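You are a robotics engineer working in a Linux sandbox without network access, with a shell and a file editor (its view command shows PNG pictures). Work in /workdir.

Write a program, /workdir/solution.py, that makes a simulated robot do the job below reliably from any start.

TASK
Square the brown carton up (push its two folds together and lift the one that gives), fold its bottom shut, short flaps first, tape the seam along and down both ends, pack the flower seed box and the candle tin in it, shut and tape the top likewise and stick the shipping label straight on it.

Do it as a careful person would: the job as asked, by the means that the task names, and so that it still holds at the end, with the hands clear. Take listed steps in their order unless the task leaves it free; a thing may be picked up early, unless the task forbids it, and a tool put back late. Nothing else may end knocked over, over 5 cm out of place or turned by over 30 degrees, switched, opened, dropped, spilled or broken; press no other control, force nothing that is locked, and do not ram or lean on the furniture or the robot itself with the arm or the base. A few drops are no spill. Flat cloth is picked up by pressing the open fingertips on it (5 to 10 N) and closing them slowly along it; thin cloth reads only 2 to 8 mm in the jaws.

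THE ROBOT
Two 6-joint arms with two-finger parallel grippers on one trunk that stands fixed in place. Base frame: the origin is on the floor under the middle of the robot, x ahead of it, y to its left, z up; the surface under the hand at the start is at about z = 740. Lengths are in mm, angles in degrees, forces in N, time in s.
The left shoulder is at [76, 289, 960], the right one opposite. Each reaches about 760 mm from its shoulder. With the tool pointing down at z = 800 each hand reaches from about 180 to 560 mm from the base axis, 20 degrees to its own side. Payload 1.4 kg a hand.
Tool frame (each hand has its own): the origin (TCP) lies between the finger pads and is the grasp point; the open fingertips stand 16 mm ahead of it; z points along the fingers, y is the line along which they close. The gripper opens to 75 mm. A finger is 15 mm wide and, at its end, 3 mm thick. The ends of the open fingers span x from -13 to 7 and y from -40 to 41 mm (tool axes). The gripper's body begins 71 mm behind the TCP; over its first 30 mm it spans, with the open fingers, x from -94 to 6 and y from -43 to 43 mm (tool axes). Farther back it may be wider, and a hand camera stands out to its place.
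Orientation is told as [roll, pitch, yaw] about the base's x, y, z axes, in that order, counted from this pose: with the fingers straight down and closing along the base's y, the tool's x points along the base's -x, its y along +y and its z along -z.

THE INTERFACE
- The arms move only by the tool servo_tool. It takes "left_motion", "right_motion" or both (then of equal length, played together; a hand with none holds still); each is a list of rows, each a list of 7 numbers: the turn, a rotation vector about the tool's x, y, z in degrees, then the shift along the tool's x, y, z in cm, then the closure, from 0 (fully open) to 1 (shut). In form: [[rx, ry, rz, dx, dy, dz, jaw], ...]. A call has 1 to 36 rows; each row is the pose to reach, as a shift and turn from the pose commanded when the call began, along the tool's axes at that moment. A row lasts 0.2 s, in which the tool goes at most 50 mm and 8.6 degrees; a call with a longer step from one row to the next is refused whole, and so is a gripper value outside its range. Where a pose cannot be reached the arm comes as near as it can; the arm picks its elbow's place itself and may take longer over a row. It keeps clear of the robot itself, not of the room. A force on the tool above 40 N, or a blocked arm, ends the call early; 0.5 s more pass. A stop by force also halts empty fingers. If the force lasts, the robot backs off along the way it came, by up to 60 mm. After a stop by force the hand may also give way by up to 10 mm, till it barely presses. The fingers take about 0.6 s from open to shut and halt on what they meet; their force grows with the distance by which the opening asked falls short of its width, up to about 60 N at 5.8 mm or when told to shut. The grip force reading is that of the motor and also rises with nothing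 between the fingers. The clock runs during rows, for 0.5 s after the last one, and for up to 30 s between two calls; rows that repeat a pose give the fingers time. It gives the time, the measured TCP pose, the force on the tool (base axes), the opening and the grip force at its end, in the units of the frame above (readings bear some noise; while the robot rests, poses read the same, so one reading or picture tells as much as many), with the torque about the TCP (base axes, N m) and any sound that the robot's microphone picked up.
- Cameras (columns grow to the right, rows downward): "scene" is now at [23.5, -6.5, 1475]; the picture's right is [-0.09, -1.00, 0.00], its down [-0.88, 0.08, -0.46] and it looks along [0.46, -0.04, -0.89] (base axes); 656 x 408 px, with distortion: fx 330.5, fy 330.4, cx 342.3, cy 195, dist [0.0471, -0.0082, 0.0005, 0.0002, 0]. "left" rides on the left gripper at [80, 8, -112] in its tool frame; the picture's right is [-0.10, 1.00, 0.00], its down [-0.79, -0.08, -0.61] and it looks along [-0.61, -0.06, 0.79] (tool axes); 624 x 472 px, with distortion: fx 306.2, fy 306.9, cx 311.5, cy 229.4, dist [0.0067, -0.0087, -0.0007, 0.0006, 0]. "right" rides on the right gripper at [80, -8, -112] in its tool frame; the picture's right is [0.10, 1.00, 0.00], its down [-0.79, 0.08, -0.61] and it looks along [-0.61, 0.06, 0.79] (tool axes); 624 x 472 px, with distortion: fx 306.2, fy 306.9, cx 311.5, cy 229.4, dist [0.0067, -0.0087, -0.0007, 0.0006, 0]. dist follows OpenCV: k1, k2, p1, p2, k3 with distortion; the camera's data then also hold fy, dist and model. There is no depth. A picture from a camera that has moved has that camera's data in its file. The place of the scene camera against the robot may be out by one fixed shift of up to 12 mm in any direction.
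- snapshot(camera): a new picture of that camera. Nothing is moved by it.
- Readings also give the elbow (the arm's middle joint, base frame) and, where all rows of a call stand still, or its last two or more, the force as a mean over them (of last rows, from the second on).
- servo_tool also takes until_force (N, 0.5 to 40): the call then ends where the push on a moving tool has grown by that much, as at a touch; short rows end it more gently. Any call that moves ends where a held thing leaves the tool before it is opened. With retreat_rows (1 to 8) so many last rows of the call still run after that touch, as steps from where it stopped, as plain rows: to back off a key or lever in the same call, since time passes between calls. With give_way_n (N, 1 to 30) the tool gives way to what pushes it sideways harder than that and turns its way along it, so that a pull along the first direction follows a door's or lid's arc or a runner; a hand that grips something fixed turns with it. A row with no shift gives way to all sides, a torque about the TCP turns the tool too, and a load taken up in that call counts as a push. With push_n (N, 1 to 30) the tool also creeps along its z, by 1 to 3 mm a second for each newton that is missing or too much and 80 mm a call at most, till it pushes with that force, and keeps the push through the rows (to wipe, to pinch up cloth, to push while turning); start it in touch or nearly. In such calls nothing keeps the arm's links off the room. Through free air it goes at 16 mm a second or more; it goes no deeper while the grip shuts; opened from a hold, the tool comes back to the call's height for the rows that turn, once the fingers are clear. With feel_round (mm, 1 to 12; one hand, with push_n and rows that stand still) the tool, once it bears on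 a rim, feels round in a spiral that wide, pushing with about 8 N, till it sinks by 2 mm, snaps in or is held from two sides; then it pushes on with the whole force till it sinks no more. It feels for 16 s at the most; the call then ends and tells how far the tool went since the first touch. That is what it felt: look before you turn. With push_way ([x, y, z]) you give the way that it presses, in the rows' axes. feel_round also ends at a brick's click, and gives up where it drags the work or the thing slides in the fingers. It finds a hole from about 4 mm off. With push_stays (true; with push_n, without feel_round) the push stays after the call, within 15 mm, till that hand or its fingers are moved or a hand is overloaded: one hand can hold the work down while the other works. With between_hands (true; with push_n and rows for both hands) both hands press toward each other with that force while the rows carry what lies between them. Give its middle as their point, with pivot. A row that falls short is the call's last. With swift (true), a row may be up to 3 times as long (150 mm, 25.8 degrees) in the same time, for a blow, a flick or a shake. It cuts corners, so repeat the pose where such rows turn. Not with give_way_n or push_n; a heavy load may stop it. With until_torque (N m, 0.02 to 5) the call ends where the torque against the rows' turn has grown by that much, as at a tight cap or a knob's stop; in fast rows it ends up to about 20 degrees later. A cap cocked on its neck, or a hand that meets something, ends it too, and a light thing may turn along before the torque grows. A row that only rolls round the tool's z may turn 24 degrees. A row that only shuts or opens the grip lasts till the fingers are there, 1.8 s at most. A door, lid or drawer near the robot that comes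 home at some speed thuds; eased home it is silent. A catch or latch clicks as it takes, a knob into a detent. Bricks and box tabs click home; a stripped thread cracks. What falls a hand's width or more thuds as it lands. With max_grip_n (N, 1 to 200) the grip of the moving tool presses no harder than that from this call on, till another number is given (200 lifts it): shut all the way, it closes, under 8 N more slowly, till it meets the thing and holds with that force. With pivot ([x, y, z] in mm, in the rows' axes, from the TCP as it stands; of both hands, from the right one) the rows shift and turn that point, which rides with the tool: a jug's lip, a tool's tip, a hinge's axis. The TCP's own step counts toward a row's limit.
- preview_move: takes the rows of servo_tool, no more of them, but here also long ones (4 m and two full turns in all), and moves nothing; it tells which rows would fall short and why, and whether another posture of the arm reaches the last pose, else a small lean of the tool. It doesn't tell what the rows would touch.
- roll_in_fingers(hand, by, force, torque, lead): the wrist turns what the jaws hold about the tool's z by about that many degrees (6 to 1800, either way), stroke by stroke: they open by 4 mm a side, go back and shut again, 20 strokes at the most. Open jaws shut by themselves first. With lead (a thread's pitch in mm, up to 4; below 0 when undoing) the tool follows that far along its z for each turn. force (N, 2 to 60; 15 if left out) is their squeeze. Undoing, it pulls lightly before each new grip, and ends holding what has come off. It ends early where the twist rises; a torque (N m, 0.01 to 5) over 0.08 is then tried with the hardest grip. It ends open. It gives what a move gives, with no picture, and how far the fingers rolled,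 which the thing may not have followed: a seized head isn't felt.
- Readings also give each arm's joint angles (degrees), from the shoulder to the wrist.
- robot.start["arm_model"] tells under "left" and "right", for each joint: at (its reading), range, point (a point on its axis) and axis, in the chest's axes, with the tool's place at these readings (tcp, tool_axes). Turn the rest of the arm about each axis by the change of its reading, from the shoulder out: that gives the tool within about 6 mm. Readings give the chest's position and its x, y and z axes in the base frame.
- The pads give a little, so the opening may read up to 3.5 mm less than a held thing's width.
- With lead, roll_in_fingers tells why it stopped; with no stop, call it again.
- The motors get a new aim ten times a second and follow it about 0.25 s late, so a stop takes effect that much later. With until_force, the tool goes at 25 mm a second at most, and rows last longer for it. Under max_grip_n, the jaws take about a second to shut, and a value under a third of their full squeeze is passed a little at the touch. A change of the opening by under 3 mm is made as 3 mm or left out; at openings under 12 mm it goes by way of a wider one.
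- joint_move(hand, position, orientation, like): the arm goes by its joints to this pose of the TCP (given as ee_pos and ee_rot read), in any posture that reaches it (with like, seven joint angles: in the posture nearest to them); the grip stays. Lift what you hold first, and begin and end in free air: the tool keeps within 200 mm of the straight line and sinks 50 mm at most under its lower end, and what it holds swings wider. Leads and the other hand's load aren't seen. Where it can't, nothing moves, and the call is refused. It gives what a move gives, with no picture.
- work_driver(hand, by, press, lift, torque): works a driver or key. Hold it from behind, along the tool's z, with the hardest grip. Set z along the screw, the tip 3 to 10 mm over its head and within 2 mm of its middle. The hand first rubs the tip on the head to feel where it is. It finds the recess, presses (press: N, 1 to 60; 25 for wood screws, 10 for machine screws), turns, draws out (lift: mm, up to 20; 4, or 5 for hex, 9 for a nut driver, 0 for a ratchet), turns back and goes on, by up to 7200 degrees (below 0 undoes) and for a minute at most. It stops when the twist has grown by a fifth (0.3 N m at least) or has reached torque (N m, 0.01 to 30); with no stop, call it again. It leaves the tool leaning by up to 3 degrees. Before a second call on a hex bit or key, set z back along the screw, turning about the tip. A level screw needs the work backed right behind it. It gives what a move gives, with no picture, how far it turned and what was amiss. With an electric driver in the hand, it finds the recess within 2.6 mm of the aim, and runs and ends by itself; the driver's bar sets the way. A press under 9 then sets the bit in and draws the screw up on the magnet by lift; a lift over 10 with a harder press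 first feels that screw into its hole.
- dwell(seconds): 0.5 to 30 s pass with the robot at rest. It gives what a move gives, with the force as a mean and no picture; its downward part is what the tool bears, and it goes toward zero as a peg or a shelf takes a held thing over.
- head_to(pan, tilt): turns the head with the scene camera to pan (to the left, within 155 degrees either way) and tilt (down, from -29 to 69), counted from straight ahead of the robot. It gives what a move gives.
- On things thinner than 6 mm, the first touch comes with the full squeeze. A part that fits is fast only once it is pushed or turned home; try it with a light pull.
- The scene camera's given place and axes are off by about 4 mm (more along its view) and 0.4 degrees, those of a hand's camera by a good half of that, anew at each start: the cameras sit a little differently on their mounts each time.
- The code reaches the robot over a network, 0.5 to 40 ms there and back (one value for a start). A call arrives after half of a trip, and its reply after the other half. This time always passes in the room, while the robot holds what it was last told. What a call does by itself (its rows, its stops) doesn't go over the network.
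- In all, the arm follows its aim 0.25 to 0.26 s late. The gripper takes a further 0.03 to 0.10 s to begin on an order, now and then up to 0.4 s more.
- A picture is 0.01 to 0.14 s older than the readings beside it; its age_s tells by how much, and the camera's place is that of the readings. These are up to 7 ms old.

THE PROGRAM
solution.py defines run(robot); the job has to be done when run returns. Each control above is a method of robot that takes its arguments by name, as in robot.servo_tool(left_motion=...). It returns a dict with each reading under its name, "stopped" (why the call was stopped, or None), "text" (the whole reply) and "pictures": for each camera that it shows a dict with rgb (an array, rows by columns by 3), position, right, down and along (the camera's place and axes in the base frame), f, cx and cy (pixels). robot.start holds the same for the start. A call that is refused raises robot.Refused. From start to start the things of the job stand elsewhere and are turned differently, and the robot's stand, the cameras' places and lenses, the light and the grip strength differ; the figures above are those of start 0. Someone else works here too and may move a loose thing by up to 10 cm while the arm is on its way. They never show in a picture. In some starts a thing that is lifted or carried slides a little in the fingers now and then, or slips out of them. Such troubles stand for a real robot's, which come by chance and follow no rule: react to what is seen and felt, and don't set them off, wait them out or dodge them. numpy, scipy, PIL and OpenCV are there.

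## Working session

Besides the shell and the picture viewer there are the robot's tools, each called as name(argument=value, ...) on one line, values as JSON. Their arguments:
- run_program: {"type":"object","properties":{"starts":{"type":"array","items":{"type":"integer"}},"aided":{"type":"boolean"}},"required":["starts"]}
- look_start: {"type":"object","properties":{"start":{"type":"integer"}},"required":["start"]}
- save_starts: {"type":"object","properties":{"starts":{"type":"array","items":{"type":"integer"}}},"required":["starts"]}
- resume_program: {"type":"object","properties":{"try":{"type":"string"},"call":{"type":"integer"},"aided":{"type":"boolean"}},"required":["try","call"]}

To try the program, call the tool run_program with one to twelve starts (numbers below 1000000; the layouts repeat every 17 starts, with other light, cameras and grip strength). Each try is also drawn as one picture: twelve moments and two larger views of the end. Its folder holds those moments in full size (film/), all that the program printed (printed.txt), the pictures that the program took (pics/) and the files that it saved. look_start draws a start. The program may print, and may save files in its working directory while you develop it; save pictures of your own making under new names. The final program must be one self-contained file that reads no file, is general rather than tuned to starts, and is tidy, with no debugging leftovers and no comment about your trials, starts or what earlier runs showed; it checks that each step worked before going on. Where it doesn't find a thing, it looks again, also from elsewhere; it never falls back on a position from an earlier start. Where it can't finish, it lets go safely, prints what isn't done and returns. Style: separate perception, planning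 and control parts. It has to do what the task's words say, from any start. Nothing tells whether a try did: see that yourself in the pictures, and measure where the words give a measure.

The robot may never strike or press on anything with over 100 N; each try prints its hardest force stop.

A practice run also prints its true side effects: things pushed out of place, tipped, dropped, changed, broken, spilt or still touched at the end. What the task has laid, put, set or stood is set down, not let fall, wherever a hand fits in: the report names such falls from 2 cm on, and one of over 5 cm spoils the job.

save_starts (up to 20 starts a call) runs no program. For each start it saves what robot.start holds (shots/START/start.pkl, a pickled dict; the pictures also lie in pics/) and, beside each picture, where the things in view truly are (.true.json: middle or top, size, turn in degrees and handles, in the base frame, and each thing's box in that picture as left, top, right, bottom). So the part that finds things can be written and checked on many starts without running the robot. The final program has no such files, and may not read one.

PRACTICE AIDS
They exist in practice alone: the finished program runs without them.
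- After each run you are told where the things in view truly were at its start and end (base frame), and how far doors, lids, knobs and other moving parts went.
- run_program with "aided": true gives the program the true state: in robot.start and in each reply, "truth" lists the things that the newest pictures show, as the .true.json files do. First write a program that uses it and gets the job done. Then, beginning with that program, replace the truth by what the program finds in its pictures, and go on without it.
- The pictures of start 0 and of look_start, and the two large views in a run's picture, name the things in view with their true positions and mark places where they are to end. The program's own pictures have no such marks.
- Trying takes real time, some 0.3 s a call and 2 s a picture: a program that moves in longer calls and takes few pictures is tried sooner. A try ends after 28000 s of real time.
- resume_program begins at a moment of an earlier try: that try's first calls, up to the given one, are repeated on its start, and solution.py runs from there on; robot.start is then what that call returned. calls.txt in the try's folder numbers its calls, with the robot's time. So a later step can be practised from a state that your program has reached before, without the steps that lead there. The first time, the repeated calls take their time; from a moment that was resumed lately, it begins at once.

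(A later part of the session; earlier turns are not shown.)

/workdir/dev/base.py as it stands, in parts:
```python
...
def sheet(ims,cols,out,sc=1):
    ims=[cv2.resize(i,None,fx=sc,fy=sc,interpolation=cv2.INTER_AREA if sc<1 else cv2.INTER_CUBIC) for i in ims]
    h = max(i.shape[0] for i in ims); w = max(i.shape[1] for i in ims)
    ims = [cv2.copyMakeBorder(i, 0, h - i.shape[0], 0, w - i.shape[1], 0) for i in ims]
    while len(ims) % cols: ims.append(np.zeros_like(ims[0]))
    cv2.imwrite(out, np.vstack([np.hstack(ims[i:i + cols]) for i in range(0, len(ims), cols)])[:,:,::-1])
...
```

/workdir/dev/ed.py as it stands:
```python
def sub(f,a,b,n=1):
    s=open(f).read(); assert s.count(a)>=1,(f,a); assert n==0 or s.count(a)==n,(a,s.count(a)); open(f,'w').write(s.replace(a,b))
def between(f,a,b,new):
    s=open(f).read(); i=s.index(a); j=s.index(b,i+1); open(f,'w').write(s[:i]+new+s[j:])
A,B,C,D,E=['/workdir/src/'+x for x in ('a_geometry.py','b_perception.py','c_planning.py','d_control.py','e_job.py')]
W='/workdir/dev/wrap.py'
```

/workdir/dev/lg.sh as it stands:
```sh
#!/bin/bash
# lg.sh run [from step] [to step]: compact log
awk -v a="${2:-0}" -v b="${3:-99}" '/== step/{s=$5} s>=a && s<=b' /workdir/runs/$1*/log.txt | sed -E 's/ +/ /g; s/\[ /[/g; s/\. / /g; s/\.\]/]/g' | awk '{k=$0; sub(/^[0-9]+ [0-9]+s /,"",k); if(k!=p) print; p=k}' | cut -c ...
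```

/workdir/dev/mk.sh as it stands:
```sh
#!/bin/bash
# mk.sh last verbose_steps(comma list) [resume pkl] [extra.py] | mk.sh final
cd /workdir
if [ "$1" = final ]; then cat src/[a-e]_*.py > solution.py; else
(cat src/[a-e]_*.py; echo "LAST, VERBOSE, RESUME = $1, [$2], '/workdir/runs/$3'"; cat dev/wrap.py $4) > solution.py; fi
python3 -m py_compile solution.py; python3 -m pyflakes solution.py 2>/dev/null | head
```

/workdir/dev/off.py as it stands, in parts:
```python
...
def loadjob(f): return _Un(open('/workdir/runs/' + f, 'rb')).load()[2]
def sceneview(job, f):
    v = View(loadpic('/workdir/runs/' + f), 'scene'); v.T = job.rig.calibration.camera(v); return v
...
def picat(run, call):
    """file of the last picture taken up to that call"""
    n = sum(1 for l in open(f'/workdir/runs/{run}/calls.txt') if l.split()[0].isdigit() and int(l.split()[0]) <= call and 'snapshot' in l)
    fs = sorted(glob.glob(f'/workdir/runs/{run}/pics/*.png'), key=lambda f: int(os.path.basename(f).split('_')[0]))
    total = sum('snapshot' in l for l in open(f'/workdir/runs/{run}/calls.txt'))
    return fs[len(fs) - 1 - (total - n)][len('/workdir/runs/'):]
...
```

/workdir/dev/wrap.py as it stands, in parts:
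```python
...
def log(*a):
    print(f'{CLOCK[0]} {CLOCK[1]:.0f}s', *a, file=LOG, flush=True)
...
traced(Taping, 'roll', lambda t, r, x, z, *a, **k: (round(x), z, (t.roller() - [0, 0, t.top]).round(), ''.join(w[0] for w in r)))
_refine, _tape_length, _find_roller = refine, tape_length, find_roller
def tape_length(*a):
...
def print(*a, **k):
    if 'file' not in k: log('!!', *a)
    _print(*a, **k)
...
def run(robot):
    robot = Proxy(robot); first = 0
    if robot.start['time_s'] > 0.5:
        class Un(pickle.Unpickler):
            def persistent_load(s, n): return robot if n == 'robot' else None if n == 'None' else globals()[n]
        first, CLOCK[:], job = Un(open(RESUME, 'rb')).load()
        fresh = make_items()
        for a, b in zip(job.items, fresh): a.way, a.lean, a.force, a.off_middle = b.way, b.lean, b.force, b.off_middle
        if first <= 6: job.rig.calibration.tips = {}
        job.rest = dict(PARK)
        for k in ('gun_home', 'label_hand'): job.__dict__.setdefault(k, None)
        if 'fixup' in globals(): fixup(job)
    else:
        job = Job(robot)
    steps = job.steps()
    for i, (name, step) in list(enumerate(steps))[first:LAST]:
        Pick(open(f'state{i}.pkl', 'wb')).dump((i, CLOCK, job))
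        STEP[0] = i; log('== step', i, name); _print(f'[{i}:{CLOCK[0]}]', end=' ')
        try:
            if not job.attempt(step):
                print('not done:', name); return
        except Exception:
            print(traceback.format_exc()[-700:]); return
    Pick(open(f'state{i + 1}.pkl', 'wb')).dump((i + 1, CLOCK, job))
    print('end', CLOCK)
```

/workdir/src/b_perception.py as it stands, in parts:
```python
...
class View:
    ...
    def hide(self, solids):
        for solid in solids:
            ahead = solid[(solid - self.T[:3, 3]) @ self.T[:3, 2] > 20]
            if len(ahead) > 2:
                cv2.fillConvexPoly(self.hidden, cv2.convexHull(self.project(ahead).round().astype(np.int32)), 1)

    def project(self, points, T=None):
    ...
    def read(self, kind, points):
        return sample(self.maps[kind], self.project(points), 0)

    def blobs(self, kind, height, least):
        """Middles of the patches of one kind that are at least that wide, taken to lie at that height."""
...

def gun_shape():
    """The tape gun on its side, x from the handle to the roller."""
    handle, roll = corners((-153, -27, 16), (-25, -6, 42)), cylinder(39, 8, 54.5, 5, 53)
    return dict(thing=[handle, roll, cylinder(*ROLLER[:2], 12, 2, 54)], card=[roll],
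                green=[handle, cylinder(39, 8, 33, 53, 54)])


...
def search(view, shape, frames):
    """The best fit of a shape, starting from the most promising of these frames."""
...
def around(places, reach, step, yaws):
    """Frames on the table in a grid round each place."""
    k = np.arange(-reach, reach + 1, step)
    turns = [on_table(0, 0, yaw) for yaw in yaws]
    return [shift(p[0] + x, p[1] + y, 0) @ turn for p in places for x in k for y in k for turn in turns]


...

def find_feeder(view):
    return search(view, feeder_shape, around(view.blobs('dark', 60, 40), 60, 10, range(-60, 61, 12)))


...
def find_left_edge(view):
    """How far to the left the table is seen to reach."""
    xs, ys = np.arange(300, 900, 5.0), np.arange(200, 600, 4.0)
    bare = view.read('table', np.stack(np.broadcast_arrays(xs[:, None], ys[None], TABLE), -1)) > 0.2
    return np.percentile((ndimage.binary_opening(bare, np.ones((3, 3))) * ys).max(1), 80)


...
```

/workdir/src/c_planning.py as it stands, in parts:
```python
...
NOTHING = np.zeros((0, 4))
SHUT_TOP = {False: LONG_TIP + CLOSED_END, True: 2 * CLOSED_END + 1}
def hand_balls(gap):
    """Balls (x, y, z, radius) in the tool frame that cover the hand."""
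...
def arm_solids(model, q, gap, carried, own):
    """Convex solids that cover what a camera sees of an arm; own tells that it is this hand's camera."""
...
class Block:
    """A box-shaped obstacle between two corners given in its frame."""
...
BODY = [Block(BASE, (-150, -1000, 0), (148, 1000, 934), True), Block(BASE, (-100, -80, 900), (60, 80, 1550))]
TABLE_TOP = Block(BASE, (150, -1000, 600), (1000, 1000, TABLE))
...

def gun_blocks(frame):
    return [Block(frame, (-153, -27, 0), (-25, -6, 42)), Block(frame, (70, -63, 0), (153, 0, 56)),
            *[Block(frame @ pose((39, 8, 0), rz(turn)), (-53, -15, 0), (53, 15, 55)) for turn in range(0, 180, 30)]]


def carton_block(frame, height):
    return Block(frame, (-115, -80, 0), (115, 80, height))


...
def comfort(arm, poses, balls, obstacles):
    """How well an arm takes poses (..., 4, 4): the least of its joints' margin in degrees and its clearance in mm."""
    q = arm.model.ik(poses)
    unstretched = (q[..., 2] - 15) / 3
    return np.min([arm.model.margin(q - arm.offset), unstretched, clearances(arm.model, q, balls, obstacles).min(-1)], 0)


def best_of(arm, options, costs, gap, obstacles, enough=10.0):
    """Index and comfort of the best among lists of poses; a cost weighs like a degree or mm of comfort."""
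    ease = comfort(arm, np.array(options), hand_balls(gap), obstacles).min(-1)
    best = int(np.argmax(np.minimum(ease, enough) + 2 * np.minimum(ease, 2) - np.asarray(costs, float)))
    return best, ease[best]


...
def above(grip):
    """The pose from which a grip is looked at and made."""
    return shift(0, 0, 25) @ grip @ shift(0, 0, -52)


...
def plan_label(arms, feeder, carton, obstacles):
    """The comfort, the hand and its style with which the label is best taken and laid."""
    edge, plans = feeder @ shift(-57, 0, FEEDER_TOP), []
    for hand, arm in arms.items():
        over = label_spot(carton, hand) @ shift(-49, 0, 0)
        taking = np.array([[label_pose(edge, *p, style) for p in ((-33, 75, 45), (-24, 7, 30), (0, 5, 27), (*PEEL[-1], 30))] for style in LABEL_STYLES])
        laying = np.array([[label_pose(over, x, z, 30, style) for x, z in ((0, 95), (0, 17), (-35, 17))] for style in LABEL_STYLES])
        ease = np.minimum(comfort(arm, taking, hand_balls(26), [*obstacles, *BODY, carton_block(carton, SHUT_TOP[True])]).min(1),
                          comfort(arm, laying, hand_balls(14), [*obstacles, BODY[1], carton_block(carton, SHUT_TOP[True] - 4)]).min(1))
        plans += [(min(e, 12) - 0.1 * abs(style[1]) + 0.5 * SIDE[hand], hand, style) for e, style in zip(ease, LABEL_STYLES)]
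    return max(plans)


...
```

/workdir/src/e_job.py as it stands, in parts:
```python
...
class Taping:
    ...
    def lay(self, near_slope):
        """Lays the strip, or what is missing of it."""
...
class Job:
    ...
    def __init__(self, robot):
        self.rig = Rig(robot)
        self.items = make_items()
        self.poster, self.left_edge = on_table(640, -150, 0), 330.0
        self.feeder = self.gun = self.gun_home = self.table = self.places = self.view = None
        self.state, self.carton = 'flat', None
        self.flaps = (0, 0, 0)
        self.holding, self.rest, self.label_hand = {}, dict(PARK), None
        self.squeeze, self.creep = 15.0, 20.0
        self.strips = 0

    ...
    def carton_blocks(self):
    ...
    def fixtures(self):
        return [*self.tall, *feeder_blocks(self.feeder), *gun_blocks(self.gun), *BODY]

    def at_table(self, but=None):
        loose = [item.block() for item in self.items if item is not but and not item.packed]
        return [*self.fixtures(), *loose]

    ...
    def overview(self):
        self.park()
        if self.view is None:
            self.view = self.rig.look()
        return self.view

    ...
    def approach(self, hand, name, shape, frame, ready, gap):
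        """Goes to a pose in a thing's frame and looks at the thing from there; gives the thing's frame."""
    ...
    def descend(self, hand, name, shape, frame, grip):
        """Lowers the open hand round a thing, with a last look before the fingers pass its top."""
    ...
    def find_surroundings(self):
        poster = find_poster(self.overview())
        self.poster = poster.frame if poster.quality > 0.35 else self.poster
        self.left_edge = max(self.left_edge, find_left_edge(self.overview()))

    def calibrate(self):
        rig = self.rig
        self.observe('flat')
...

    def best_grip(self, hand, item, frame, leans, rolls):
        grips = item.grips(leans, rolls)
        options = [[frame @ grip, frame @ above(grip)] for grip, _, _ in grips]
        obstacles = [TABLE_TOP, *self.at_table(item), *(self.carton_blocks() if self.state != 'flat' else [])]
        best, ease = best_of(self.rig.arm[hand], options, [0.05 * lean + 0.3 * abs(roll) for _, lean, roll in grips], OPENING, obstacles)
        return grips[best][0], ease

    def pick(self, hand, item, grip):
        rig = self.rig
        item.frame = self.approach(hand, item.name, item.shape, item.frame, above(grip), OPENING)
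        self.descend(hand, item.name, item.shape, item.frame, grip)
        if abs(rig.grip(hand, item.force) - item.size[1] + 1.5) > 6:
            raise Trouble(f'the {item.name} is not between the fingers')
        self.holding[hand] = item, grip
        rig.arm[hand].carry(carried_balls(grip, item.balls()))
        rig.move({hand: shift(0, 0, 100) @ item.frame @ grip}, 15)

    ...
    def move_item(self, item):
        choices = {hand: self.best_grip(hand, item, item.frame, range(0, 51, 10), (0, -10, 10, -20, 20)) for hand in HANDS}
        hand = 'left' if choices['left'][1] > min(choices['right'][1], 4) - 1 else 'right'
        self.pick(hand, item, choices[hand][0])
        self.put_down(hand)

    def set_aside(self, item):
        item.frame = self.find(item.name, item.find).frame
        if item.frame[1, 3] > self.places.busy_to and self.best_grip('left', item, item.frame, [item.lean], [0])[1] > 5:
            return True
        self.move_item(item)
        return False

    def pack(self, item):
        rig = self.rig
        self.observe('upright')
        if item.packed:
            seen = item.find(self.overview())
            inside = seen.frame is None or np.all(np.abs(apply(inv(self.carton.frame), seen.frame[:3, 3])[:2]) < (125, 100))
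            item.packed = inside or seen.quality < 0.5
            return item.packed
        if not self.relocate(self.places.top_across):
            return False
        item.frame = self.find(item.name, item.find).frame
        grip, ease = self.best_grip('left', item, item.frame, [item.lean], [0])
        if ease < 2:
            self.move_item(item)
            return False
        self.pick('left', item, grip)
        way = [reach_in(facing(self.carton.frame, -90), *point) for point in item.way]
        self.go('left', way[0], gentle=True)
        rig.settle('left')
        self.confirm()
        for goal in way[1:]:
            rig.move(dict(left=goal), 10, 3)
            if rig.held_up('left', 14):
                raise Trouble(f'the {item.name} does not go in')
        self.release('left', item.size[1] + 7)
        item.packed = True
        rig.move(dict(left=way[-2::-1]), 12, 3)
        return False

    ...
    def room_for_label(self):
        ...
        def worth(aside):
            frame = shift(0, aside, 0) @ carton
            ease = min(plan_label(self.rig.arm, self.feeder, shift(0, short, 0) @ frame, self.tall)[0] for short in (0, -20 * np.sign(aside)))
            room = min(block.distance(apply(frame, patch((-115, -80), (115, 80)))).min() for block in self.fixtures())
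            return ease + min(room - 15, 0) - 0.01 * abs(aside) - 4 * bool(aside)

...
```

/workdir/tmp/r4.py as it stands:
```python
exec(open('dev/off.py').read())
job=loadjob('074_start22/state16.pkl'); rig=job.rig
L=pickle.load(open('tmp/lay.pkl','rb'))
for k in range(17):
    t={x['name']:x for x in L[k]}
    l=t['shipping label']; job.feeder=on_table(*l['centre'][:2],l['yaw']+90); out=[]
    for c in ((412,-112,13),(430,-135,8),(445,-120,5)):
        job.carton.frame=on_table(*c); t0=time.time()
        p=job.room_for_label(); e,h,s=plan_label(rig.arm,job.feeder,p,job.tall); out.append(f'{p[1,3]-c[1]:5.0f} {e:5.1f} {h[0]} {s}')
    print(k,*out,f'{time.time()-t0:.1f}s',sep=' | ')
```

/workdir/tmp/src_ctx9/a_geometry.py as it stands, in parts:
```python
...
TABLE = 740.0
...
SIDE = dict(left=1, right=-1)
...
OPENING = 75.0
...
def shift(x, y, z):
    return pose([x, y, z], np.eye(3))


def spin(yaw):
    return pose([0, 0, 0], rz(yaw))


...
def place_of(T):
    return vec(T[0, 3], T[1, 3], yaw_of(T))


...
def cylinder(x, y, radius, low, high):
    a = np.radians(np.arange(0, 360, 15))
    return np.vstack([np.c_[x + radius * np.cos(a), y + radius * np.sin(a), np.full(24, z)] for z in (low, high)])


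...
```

```bash
cd /workdir && cat > tmp/e1.py <<'E'
exec(open('dev/ed.py').read())
sub(C,'hand_balls(14), [*obstacles, BODY[1], carton_block(carton, SHUT_TOP[True] - 4)]','hand_balls(0), [*obstacles, BODY[1], carton_block(carton, SHUT_TOP[True] - 6)]')
sub(E,'- 4 * bool(aside)','- 6 * bool(aside)')
E
python3 tmp/e1.py; python3 tmp/r4.py; cat > tmp/r5.py <<'E'
exec(open('dev/off.py').read())
ims=[]
for run in ('072_start17','071_start18','074_start19','074_start20','072_start21','074_start22','072_start23','074_start24','074_start25','074_start30')[:]:
    try: job=loadjob(run+'/state3.pkl')
    except Exception as e: print(run,e); continue
    call=int([l for l in open(f'runs/{run}/log.txt') if '== step 2' in l][0].split()[0])
    v=sceneview(job,picat(run,call))
    for hand, arm in job.rig.arm.items(): v.hide(arm_solids(arm.model, arm.q, arm.width, NOTHING, False))
    xs, ys = np.arange(100, 950, 5.), np.arange(-900, 700, 5.)
    grid = np.stack(np.broadcast_arrays(xs[:, None], ys[None], TABLE), -1)
    px=v.project(grid).astype(np.float32); im=cv2.remap(v.rgb,px[...,0],px[...,1],cv2.INTER_LINEAR)
    taken=ndimage.binary_opening((job.table.free==0)&(job.table.inside>15)&(v.read('table',grid)<0),iterations=2)
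    im[ndimage.binary_dilation(taken)&~taken]=(255,0,0)
    ims.append(np.ascontiguousarray(im[130::-1,::-1][:,20:200]))
sheet(ims,4,'tmp/o.png',1.8)
E
python3 tmp/r5.py
```

```text
0 |     0   9.9 l (1, 0) |     0  12.0 l (1, 0) |     0  12.4 l (1, 0) | 0.9s
1 |     0   9.9 l (1, 0) |     0  12.0 l (1, 0) |     0  12.4 l (1, 0) | 0.7s
2 |     0   9.9 l (1, 0) |     0  12.0 l (1, 0) |     0  12.4 l (1, 0) | 0.7s
3 |   -50   5.7 r (-1, -12) |     0   9.0 r (-1, -12) |   -70  10.7 l (1, -12) | 0.8s
4 |     0   9.9 l (1, 0) |     0  12.0 l (1, 0) |     0  12.4 l (1, 0) | 0.9s
5 |   150  11.4 r (-1, 0) |   130   8.4 r (-1, 24) |   150   9.7 r (-1, 12) | 0.9s
6 |     0   9.9 r (-1, -12) |     0  11.2 l (1, 0) |     0   9.9 r (-1, -12) | 1.9s
7 |     0   9.8 r (-1, -12) |     0   9.8 r (-1, -12) |     0   9.8 r (-1, -12) | 0.7s
8 |     0   9.9 l (1, 0) |     0  12.0 l (1, 0) |     0  12.4 l (1, 0) | 0.7s
9 |     0   9.9 l (1, 0) |     0  12.0 l (1, 0) |     0  12.4 l (1, 0) | 0.8s
10 |     0   9.9 r (-1, -12) |     0  12.0 l (1, 0) |     0  12.4 l (1, 0) | 0.7s
11 |     0   9.9 l (1, 0) |     0  12.0 l (1, 0) |     0  12.4 l (1, 0) | 1.1s
12 |     0   6.7 l (1, -24) |     0  12.0 l (1, 0) |     0  10.7 l (1, -12) | 1.1s
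13 |     0   8.3 r (-1, 0) |     0  12.0 l (1, 0) |   -30  11.5 l (1, 0) | 0.8s
14 |     0   4.3 r (-1, 0) |     0   9.4 l (1, -24) |     0   9.4 l (1, -24) | 1.1s
15 |     0   9.9 l (1, 0) |     0  12.0 l (1, 0) |     0  12.4 l (1, 0) | 1.2s
16 |   -50   5.7 r (-1, -12) |   -50   8.2 r (-1, -12) |   -70   9.9 r (-1, -12) | 1.0s
```

View /workdir/tmp/o.png

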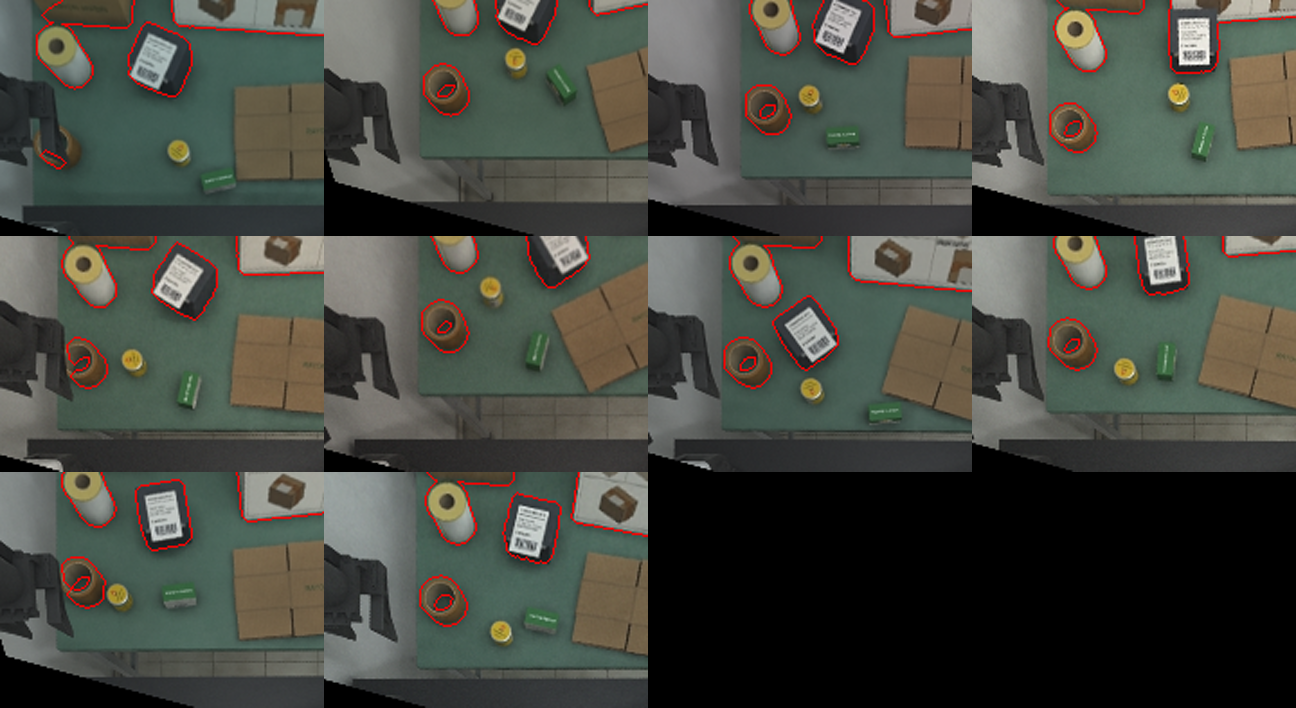

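```bash
cd /workdir && cat > tmp/e1.py <<'E'
exec(open('dev/ed.py').read())
sub(C,'+ 0.5 * SIDE[hand], hand, style)','+ SIDE[hand], hand, style)')
between(C,'def gun_blocks(','def carton_block(','''def roll_blocks(frame):
    return [Block(frame @ spin(turn), (-53, -15, 0), (53, 15, 55)) for turn in range(0, 180, 30)]


def gun_blocks(frame):
    return [Block(frame, (-153, -27, 0), (-25, -6, 42)), Block(frame, (70, -63, 0), (153, 0, 56)), *roll_blocks(frame @ shift(39, 8, 0))]


''')
sub(B,'def gun_shape():','''def spare_roll_shape():
    return dict(card=[cylinder(0, 0, 54.5, 0, 48)])


def gun_shape():''')
sub(B,'def find_feeder(','''def find_spare_roll(view):
    return search(view, spare_roll_shape, around([p for p in view.blobs('card', 24, 30) if p[0] < 600 and p[1] > 150], 30, 10, [0]))


def find_feeder(''')
sub(E,'''        self.state, self.carton = 'flat', None
''','''        self.state, self.carton, self.clutter = 'flat', None, []
''')
sub(E,"*gun_blocks(self.gun), *BODY]","*gun_blocks(self.gun), *self.clutter, *BODY]")
sub(E,'''find_left_edge(self.overview()))
''','''find_left_edge(self.overview()))
        roll = find_spare_roll(self.overview())
        self.clutter = roll_blocks(roll.frame) if roll.quality > 0.4 else []
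''')
between(E,'    def best_grip(','        self.descend(hand, item.name','''    def best_grip(self, hand, item, leans, rolls):
        """The best grip with the opening of the jaws for it, and its comfort."""
        grips = item.grips(leans, rolls)
        options = [[item.frame @ grip, item.frame @ above(grip)] for grip, _, _ in grips]
        obstacles = [TABLE_TOP, *self.at_table(item), *(self.carton_blocks() if self.state != 'flat' else [])]
        for gap in (OPENING, item.size[1] + 15):
            best, ease = best_of(self.rig.arm[hand], options, [0.05 * lean + 0.3 * abs(roll) for _, lean, roll in grips], gap, obstacles)
            if ease > 5:
                break
        return (grips[best][0], gap), ease

    def pick(self, hand, item, grip, gap):
        rig = self.rig
        item.frame = self.approach(hand, item.name, item.shape, item.frame, above(grip), gap)
''')
sub(E,"self.best_grip(hand, item, item.frame, ","self.best_grip(hand, item, ")
sub(E,"self.best_grip('left', item, item.frame, ","self.best_grip('left', item, ",2)
sub(E,"self.pick(hand, item, choices[hand][0])","self.pick(hand, item, *choices[hand][0])")
sub(E,"self.pick('left', item, grip)","self.pick('left', item, *grip)")
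sub(W,"        for k in ('gun_home', 'label_hand'): job.__dict__.setdefault(k, None)\n","        job.__dict__.setdefault('clutter', [])\n")
sub(W,"_refine, _tape_length,","""_find_label, _plan_label = find_label, plan_label
def find_label(v, f):
    r = _find_label(v, f); log('label', place_of(r), 'z', round(r[2, 3] - TABLE, 1)); return r
_refine, _tape_length,""")
E
python3 tmp/e1.py; cat > tmp/r5.py <<'E'
exec(open('dev/off.py').read())
L=pickle.load(open('tmp/lay.pkl','rb'))
for run in ('072_start17','071_start18','074_start19','074_start20','072_start21','074_start22','072_start23','074_start24','074_start25','074_start30')[:]:
    job=loadjob(run+'/state3.pkl')
    call=int([l for l in open(f'runs/{run}/log.txt') if '== step 2' in l][0].split()[0])
    v=sceneview(job,picat(run,call))
    for hand, arm in job.rig.arm.items(): v.hide(arm_solids(arm.model, arm.q, arm.width, NOTHING, False))
    s=find_spare_roll(v); print(run,place_of(s.frame)[:2] if s.frame is not None else None,round(s.quality,2),[t['centre'] for t in L[int(run[9:])%17] if 'spare' in t['name'] and 'printer' not in t['name']])
E
python3 tmp/r5.py; dev/mk.sh 10 8 074_start30/state8.pkl
```

```text
072_start17 [337.  424.2] -0.43 [[335.0, 405.0, 764.0]]
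071_start18 [490.2 246.5] 0.56 [[485.0, 255.0, 764.0]]
074_start19 [435.7 255. ] 0.54 [[435.0, 255.0, 764.0]]
074_start20 [387.3 304.3] 0.54 [[385.0, 305.0, 764.0]]
072_start21 [386.  361.5] 0.58 [[385.0, 355.0, 764.0]]
074_start22 [488.  251.4] 0.58 [[485.0, 255.0, 764.0]]
072_start23 [388.5 307.2] 0.57 [[385.0, 305.0, 764.0]]
074_start24 [439.3 305.6] 0.57 [[435.0, 305.0, 764.0]]
074_start25 [431.  363.2] 0.59 [[435.0, 355.0, 764.0]]
074_start30 [383.5 255.1] 0.52 [[385.0, 255.0, 764.0]]
```

resume_program(try="074_start30", call=260, aided=true)

```text
start 30: the program ran to its end; ended at 548 s after 193 calls; force stops 0; side effects: none; picture: runs/075_start30/film.png
truly, at the start (base frame, mm): brown carton middle [389.0, -217.0, 742.0], turned -100.0 degrees; flower seed box middle [335.0, -7.0, 760.0], turned 78.0 degrees; brown carton inside top [345.0, -209.0, 818.0], turned -100.0 degrees; candle tin middle [301.0, 100.0, 761.0], turned -118.0 degrees; shipping label middle [536.0, 24.0, 815.0], turned -104.0 degrees; brown carton front bottom flap middle [301.0, -201.0, 742.0], turned to 0.0 degrees (shut 90.0, open 0.0); brown carton left bottom flap middle [312.0, -167.0, 748.0], turned to 0.0 degrees (shut 90.0, open 0.0); brown carton left wall middle [395.0, -182.0, 748.0], turned to 2.0 degrees (shut 90.0, open 0.0); brown carton back bottom flap middle [275.0, -348.0, 751.0], turned to 0.0 degrees (shut 90.0, open 0.0); brown carton back wall middle [362.0, -364.0, 751.0], turned to 178.0 degrees (shut 90.0, open 0.0); brown carton left top flap middle [479.0, -197.0, 748.0], turned to 0.0 degrees (shut 90.0, open 0.0); spare tape roll middle [385.0, 255.0, 764.0], turned -90.0 degrees; brown carton front top flap middle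 [476.0, -232.0, 742.0], turned to 0.0 degrees (shut 90.0, open 0.0); brown carton back top flap middle [450.0, -380.0, 751.0], turned to 0.0 degrees (shut 90.0, open 0.0); label feeder middle [561.0, 18.0, 777.0], turned -104.0 degrees; leaflet middle [674.0, -318.0, 873.0], turned -101.0 degrees
truly, at the end (base frame, mm): brown carton middle [424.0, -62.0, 866.0], turned -179.0 degrees; flower seed box middle [402.0, 141.0, 760.0], turned -180.0 degrees; brown carton inside top [426.0, -139.0, 911.0], turned -179.0 degrees; candle tin middle [285.0, 201.0, 761.0], turned 90.0 degrees; shipping label middle [536.0, 24.0, 815.0], turned -104.0 degrees; spare tape roll middle [385.0, 255.0, 764.0], turned -90.0 degrees; brown carton back wall middle [430.0, -215.0, 866.0], turned to 89.2 degrees (shut 90.0, open 0.0); brown carton back bottom flap middle [429.0, -185.0, 940.0], turned to 52.4 degrees (shut 90.0, open 0.0); brown carton right wall middle [315.0, -141.0, 866.0], turned to 90.8 degrees (shut 90.0, open 0.0); green tape gun middle [486.0, -664.0, 769.0], turned -12.0 degrees; brown carton right bottom flap middle [353.0, -139.0, 915.0], turned to 87.7 degrees (shut 90.0, open 0.0); brown carton back top flap middle [430.0, -215.0, 778.0], turned to 0.8 degrees (shut 90.0, open 0.0); brown carton right top flap middle [315.0, -141.0, 782.0], turned to 0.1 degrees (shut 90.0, open 0.0); brown carton front bottom flap middle [425.0, -91.0, 942.0], turned to 50.2 degrees (shut 90.0, open 0.0)
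truly, parts that move: brown carton front bottom flap turns from 90 (shut) to 0 (open) degrees: 0 at the start, -0.8 to 86.8 on the way, 50.2 at the end; brown carton left bottom flap turns from 90 (shut) to 0 (open) degrees: 0 at the start, 0 to 150.8 on the way, 91.4 at the end; brown carton left wall turns from 90 (shut) to 0 (open) degrees: 2 at the start, 2 to 135 on the way, 90.8 at the end; brown carton back bottom flap turns from 90 (shut) to 0 (open) degrees: 0 at the start, -13 to 90.3 on the way, 52.4 at the end; brown carton back wall turns from 90 (shut) to 0 (open) degrees: 178 at the start, 45 to 178 on the way, 89.2 at the end; brown carton left top flap turns from 90 (shut) to 0 (open) degrees: 0 at the start, 0 to 6.4 on the way, 1.3 at the end; brown carton front top flap turns from 90 (shut) to 0 (open) degrees: 0 at the start, -0.2 to 4.9 on the way, 0.4 at the end; brown carton back top flap turns from 90 (shut) to 0 (open) degrees: 0 at the start, -3 to 1.3 on the way, 0.8 at the end
[8:260] [9:287] end [453, 547.6]
```

```bash
cd /workdir && dev/lg.sh 075_start30 8 9 | grep -v pic | cut -c1-150 | head -30; dev/mk.sh 17 "" 074_start22/state16.pkl
```

```text
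260 351s == step 8 stand it bottom up
261 351s find carton [404.5 -198.6 -6.7] [93] q0.90
261 351s observe lying
263 361s play R 271,-184,945 lag 1,1,-1 F 0,1,0 |
265 362s play R 270,-185,896 lag 1,2,0 F 0,0,1 |
267 363s play R 272,-182,895 lag -1,-1,1 F 0,0,0 |
269 364s play R 271,-184,895 lag 1,1,1 F 0,0,-1 |
271 364s play R 272,-182,899 lag -1,-1,-3 F 0,0,-1 |
272 364s refit q0.87 d1
274 366s play R 322,-189,913 lag -2,0,-3 F 0,0,-1 |
276 370s grip right 3.4
278 376s play R 497,-124,987 lag -23,-1,-10 F -4,-4,0 |
280 378s play R 484,-129,969 lag -10,4,-12 F -2,-3,0 |
284 380s play R 470,-126,1015 lag -1,1,-4 F 3,3,1 |
286 388s play R 202,-522,980 lag -1,1,-3 F 0,-2,0 |
287 388s find carton [409.4 -134 -89 ] [93 3 5 -0] q0.89
287 388s observe inverted
287 388s == step 9 fold the bottom shut
287 388s find carton [409.7 -134.4 -88.9] [93 3 5 -0] q0.89
294 402s refit q0.84 d1
336 422s insist 5 [-0 -3 -1] [-1 1 0]
360 436s insist 5 [0 4 -2] [2 -5 -6]
370 467s find carton [408.7 -136.3 -88.4] [91 87 4 -2] q0.93
379 478s refit q0.88 d1
383 484s grip right 3.0
392 498s find carton [424.4 -138.6 -0.1] [92 87 -3 2] q0.86
399 509s refit q0.82 d1
425 521s insist 5 [-0 -5 -1] [1 6 -4]
453 548s find carton [424.1 -139.7 1.1] [92 80 52 54] q0.91
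453 548s !! end [453, 547.6]
```

resume_program(try="074_start22", call=1207, aided=true)

```text
start 22: the program ran to its end; ended at 1374 s after 136 calls; force stops 1, the hardest at 40 N; side effects: none; picture: runs/076_start22/film.png
truly, at the start (base frame, mm): brown carton middle [475.0, -182.0, 742.0], turned -65.0 degrees; flower seed box middle [421.0, 6.0, 760.0], turned 166.0 degrees; brown carton inside top [435.0, -201.0, 818.0], turned -65.0 degrees; candle tin middle [580.0, 129.0, 761.0], turned 157.0 degrees; shipping label middle [657.0, -62.0, 815.0], turned -60.0 degrees; brown carton left bottom flap middle [383.0, -186.0, 748.0], turned to 0.0 degrees (shut 90.0, open 0.0); brown carton front bottom flap middle [395.0, -220.0, 742.0], turned to 0.0 degrees (shut 90.0, open 0.0); brown carton left wall middle [460.0, -150.0, 748.0], turned to 2.0 degrees (shut 90.0, open 0.0); spare tape roll middle [485.0, 255.0, 764.0], turned -90.0 degrees; brown carton left top flap middle [537.0, -114.0, 748.0], turned to 0.0 degrees (shut 90.0, open 0.0); brown carton back bottom flap middle [459.0, -355.0, 751.0], turned to 0.0 degrees (shut 90.0, open 0.0); brown carton front top flap middle [555.0, -144.0, 742.0], turned to 0.0 degrees (shut 90.0, open 0.0); brown carton back wall middle [539.0, -317.0, 751.0], turned to 178.0 degrees (shut 90.0, open 0.0); brown carton back top flap middle [620.0, -279.0, 751.0], turned to 0.0 degrees (shut 90.0, open 0.0)
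truly, at the end (base frame, mm): brown carton middle [451.0, -91.0, 792.0], turned -170.0 degrees; flower seed box middle [445.0, -67.0, 767.0], turned 9.0 degrees; brown carton inside top [437.0, -16.0, 748.0], turned -170.0 degrees; candle tin middle [418.0, -2.0, 766.0], turned 0.0 degrees; shipping label middle [440.0, -38.0, 845.0], turned -80.0 degrees; spare tape roll middle [485.0, 255.0, 764.0], turned -90.0 degrees; brown carton back wall middle [421.0, 59.0, 792.0], turned to 90.7 degrees (shut 90.0, open 0.0); brown carton back top flap middle [428.0, 22.0, 843.0], turned to 90.2 degrees (shut 90.0, open 0.0); brown carton right top flap middle [364.0, -29.0, 839.0], turned to 90.0 degrees (shut 90.0, open 0.0); brown carton right wall middle [326.0, -36.0, 792.0], turned to 89.3 degrees (shut 90.0, open 0.0); brown carton back bottom flap middle [428.0, 22.0, 742.0], turned to 90.0 degrees (shut 90.0, open 0.0); brown carton front top flap middle [444.0, -54.0, 843.0], turned to 90.3 degrees (shut 90.0, open 0.0); brown carton left top flap middle [509.0, -3.0, 839.0], turned to 90.0 degrees (shut 90.0, open 0.0)
truly, parts that move: brown carton left bottom flap turns from 90 (shut) to 0 (open) degrees: 0 at the start, 0 to 145.1 on the way, 89.7 at the end; brown carton front bottom flap turns from 90 (shut) to 0 (open) degrees: 0 at the start, -1.1 to 90.3 on the way, 90 at the end; brown carton left wall turns from 90 (shut) to 0 (open) degrees: 2 at the start, 2 to 135 on the way, 89.3 at the end; brown carton left top flap turns from 90 (shut) to 0 (open) degrees: 0 at the start, 0 to 147.7 on the way, 90 at the end; brown carton back bottom flap turns from 90 (shut) to 0 (open) degrees: 0 at the start, -13.2 to 90.3 on the way, 90 at the end; brown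 carton front top flap turns from 90 (shut) to 0 (open) degrees: 0 at the start, 0 to 90.3 on the way, 90.3 at the end; brown carton back wall turns from 90 (shut) to 0 (open) degrees: 178 at the start, 45 to 178 on the way, 90.7 at the end; brown carton back top flap turns from 90 (shut) to 0 (open) degrees: 0 at the start, -0.8 to 90.3 on the way, 90.2 at the end
[16:1207] end [1343, 1373.6]
```

```bash
cd /workdir; dev/lg.sh 076_start22 16 17 | grep -v pic | cut -c1-150 | head -30; ls runs/076_start22/film runs/076_start22/pics | tail -22
```

```text
1207 1247s == step 16 stick the label on
1208 1247s find carton [430.1 -130.7 9.2] [92 88 80 88] q0.95
1208 1247s find shipping label [651.1 -62.3 31.7] [] q0.90 true [657 -62 -60]
1221 1262s refit q0.94 d3
1238 1281s find carton [429.4 -17.4 10.4] [92 89 81 82] q0.95
1238 1281s find shipping label [650.3 -62.4 31.9] [] q0.90 true [657 -62 -60]
1244 1290s refit q0.96 d12
1244 1290s approach right shipping label [659.2 -63.7 30.4]
1246 1291s label [657.3 -64.6 30.5] z 2.1
1252 1297s grip right 0.4
1257 1307s find carton [429.4 -17.3 10.5] [92 89 82 81] q0.95
1343 1374s find carton [433.4 -15.4 10.3] [91 91 82 82] q0.67
1343 1374s !! end [1343, 1373.6]
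10_1307s.png
11_1374s.png

runs/076_start22/pics:
1262_scene.json
1262_scene.png
1263_scene.json
1263_scene.png
1276_scene.json
1276_scene.png
1293_scene.json
1293_scene.png
1299_right.json
1299_right.png
1301_right.json
1301_right.png
1312_scene.json
1312_scene.png
1321_scene.json
1321_scene.png
1398_scene.json
1398_scene.png
```

View /workdir/runs/076_start22/film.png

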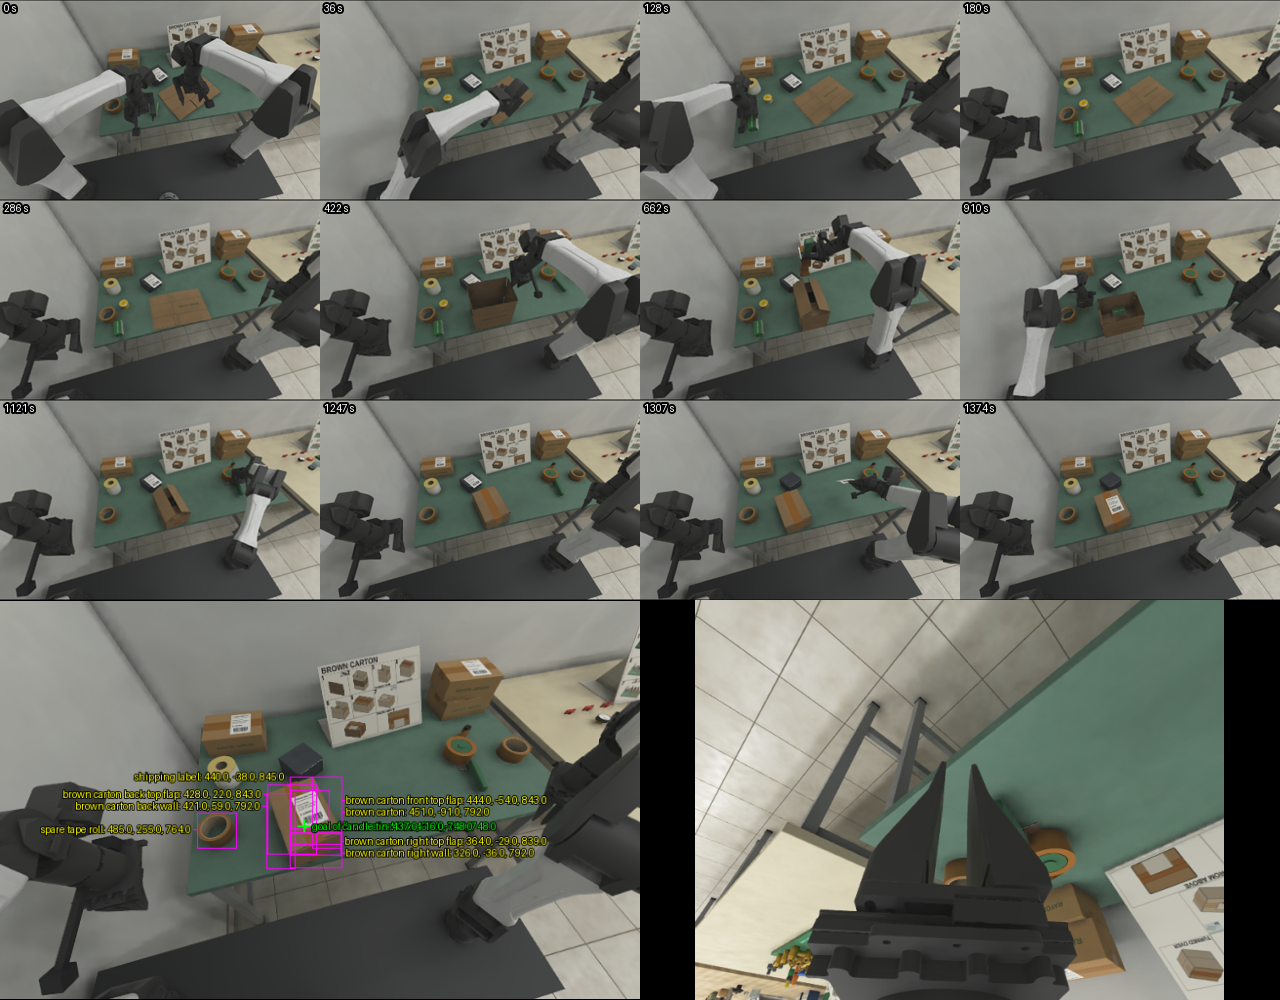

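```bash
cd /workdir && dev/mk.sh 17 ""
```

```text
(no output)
```

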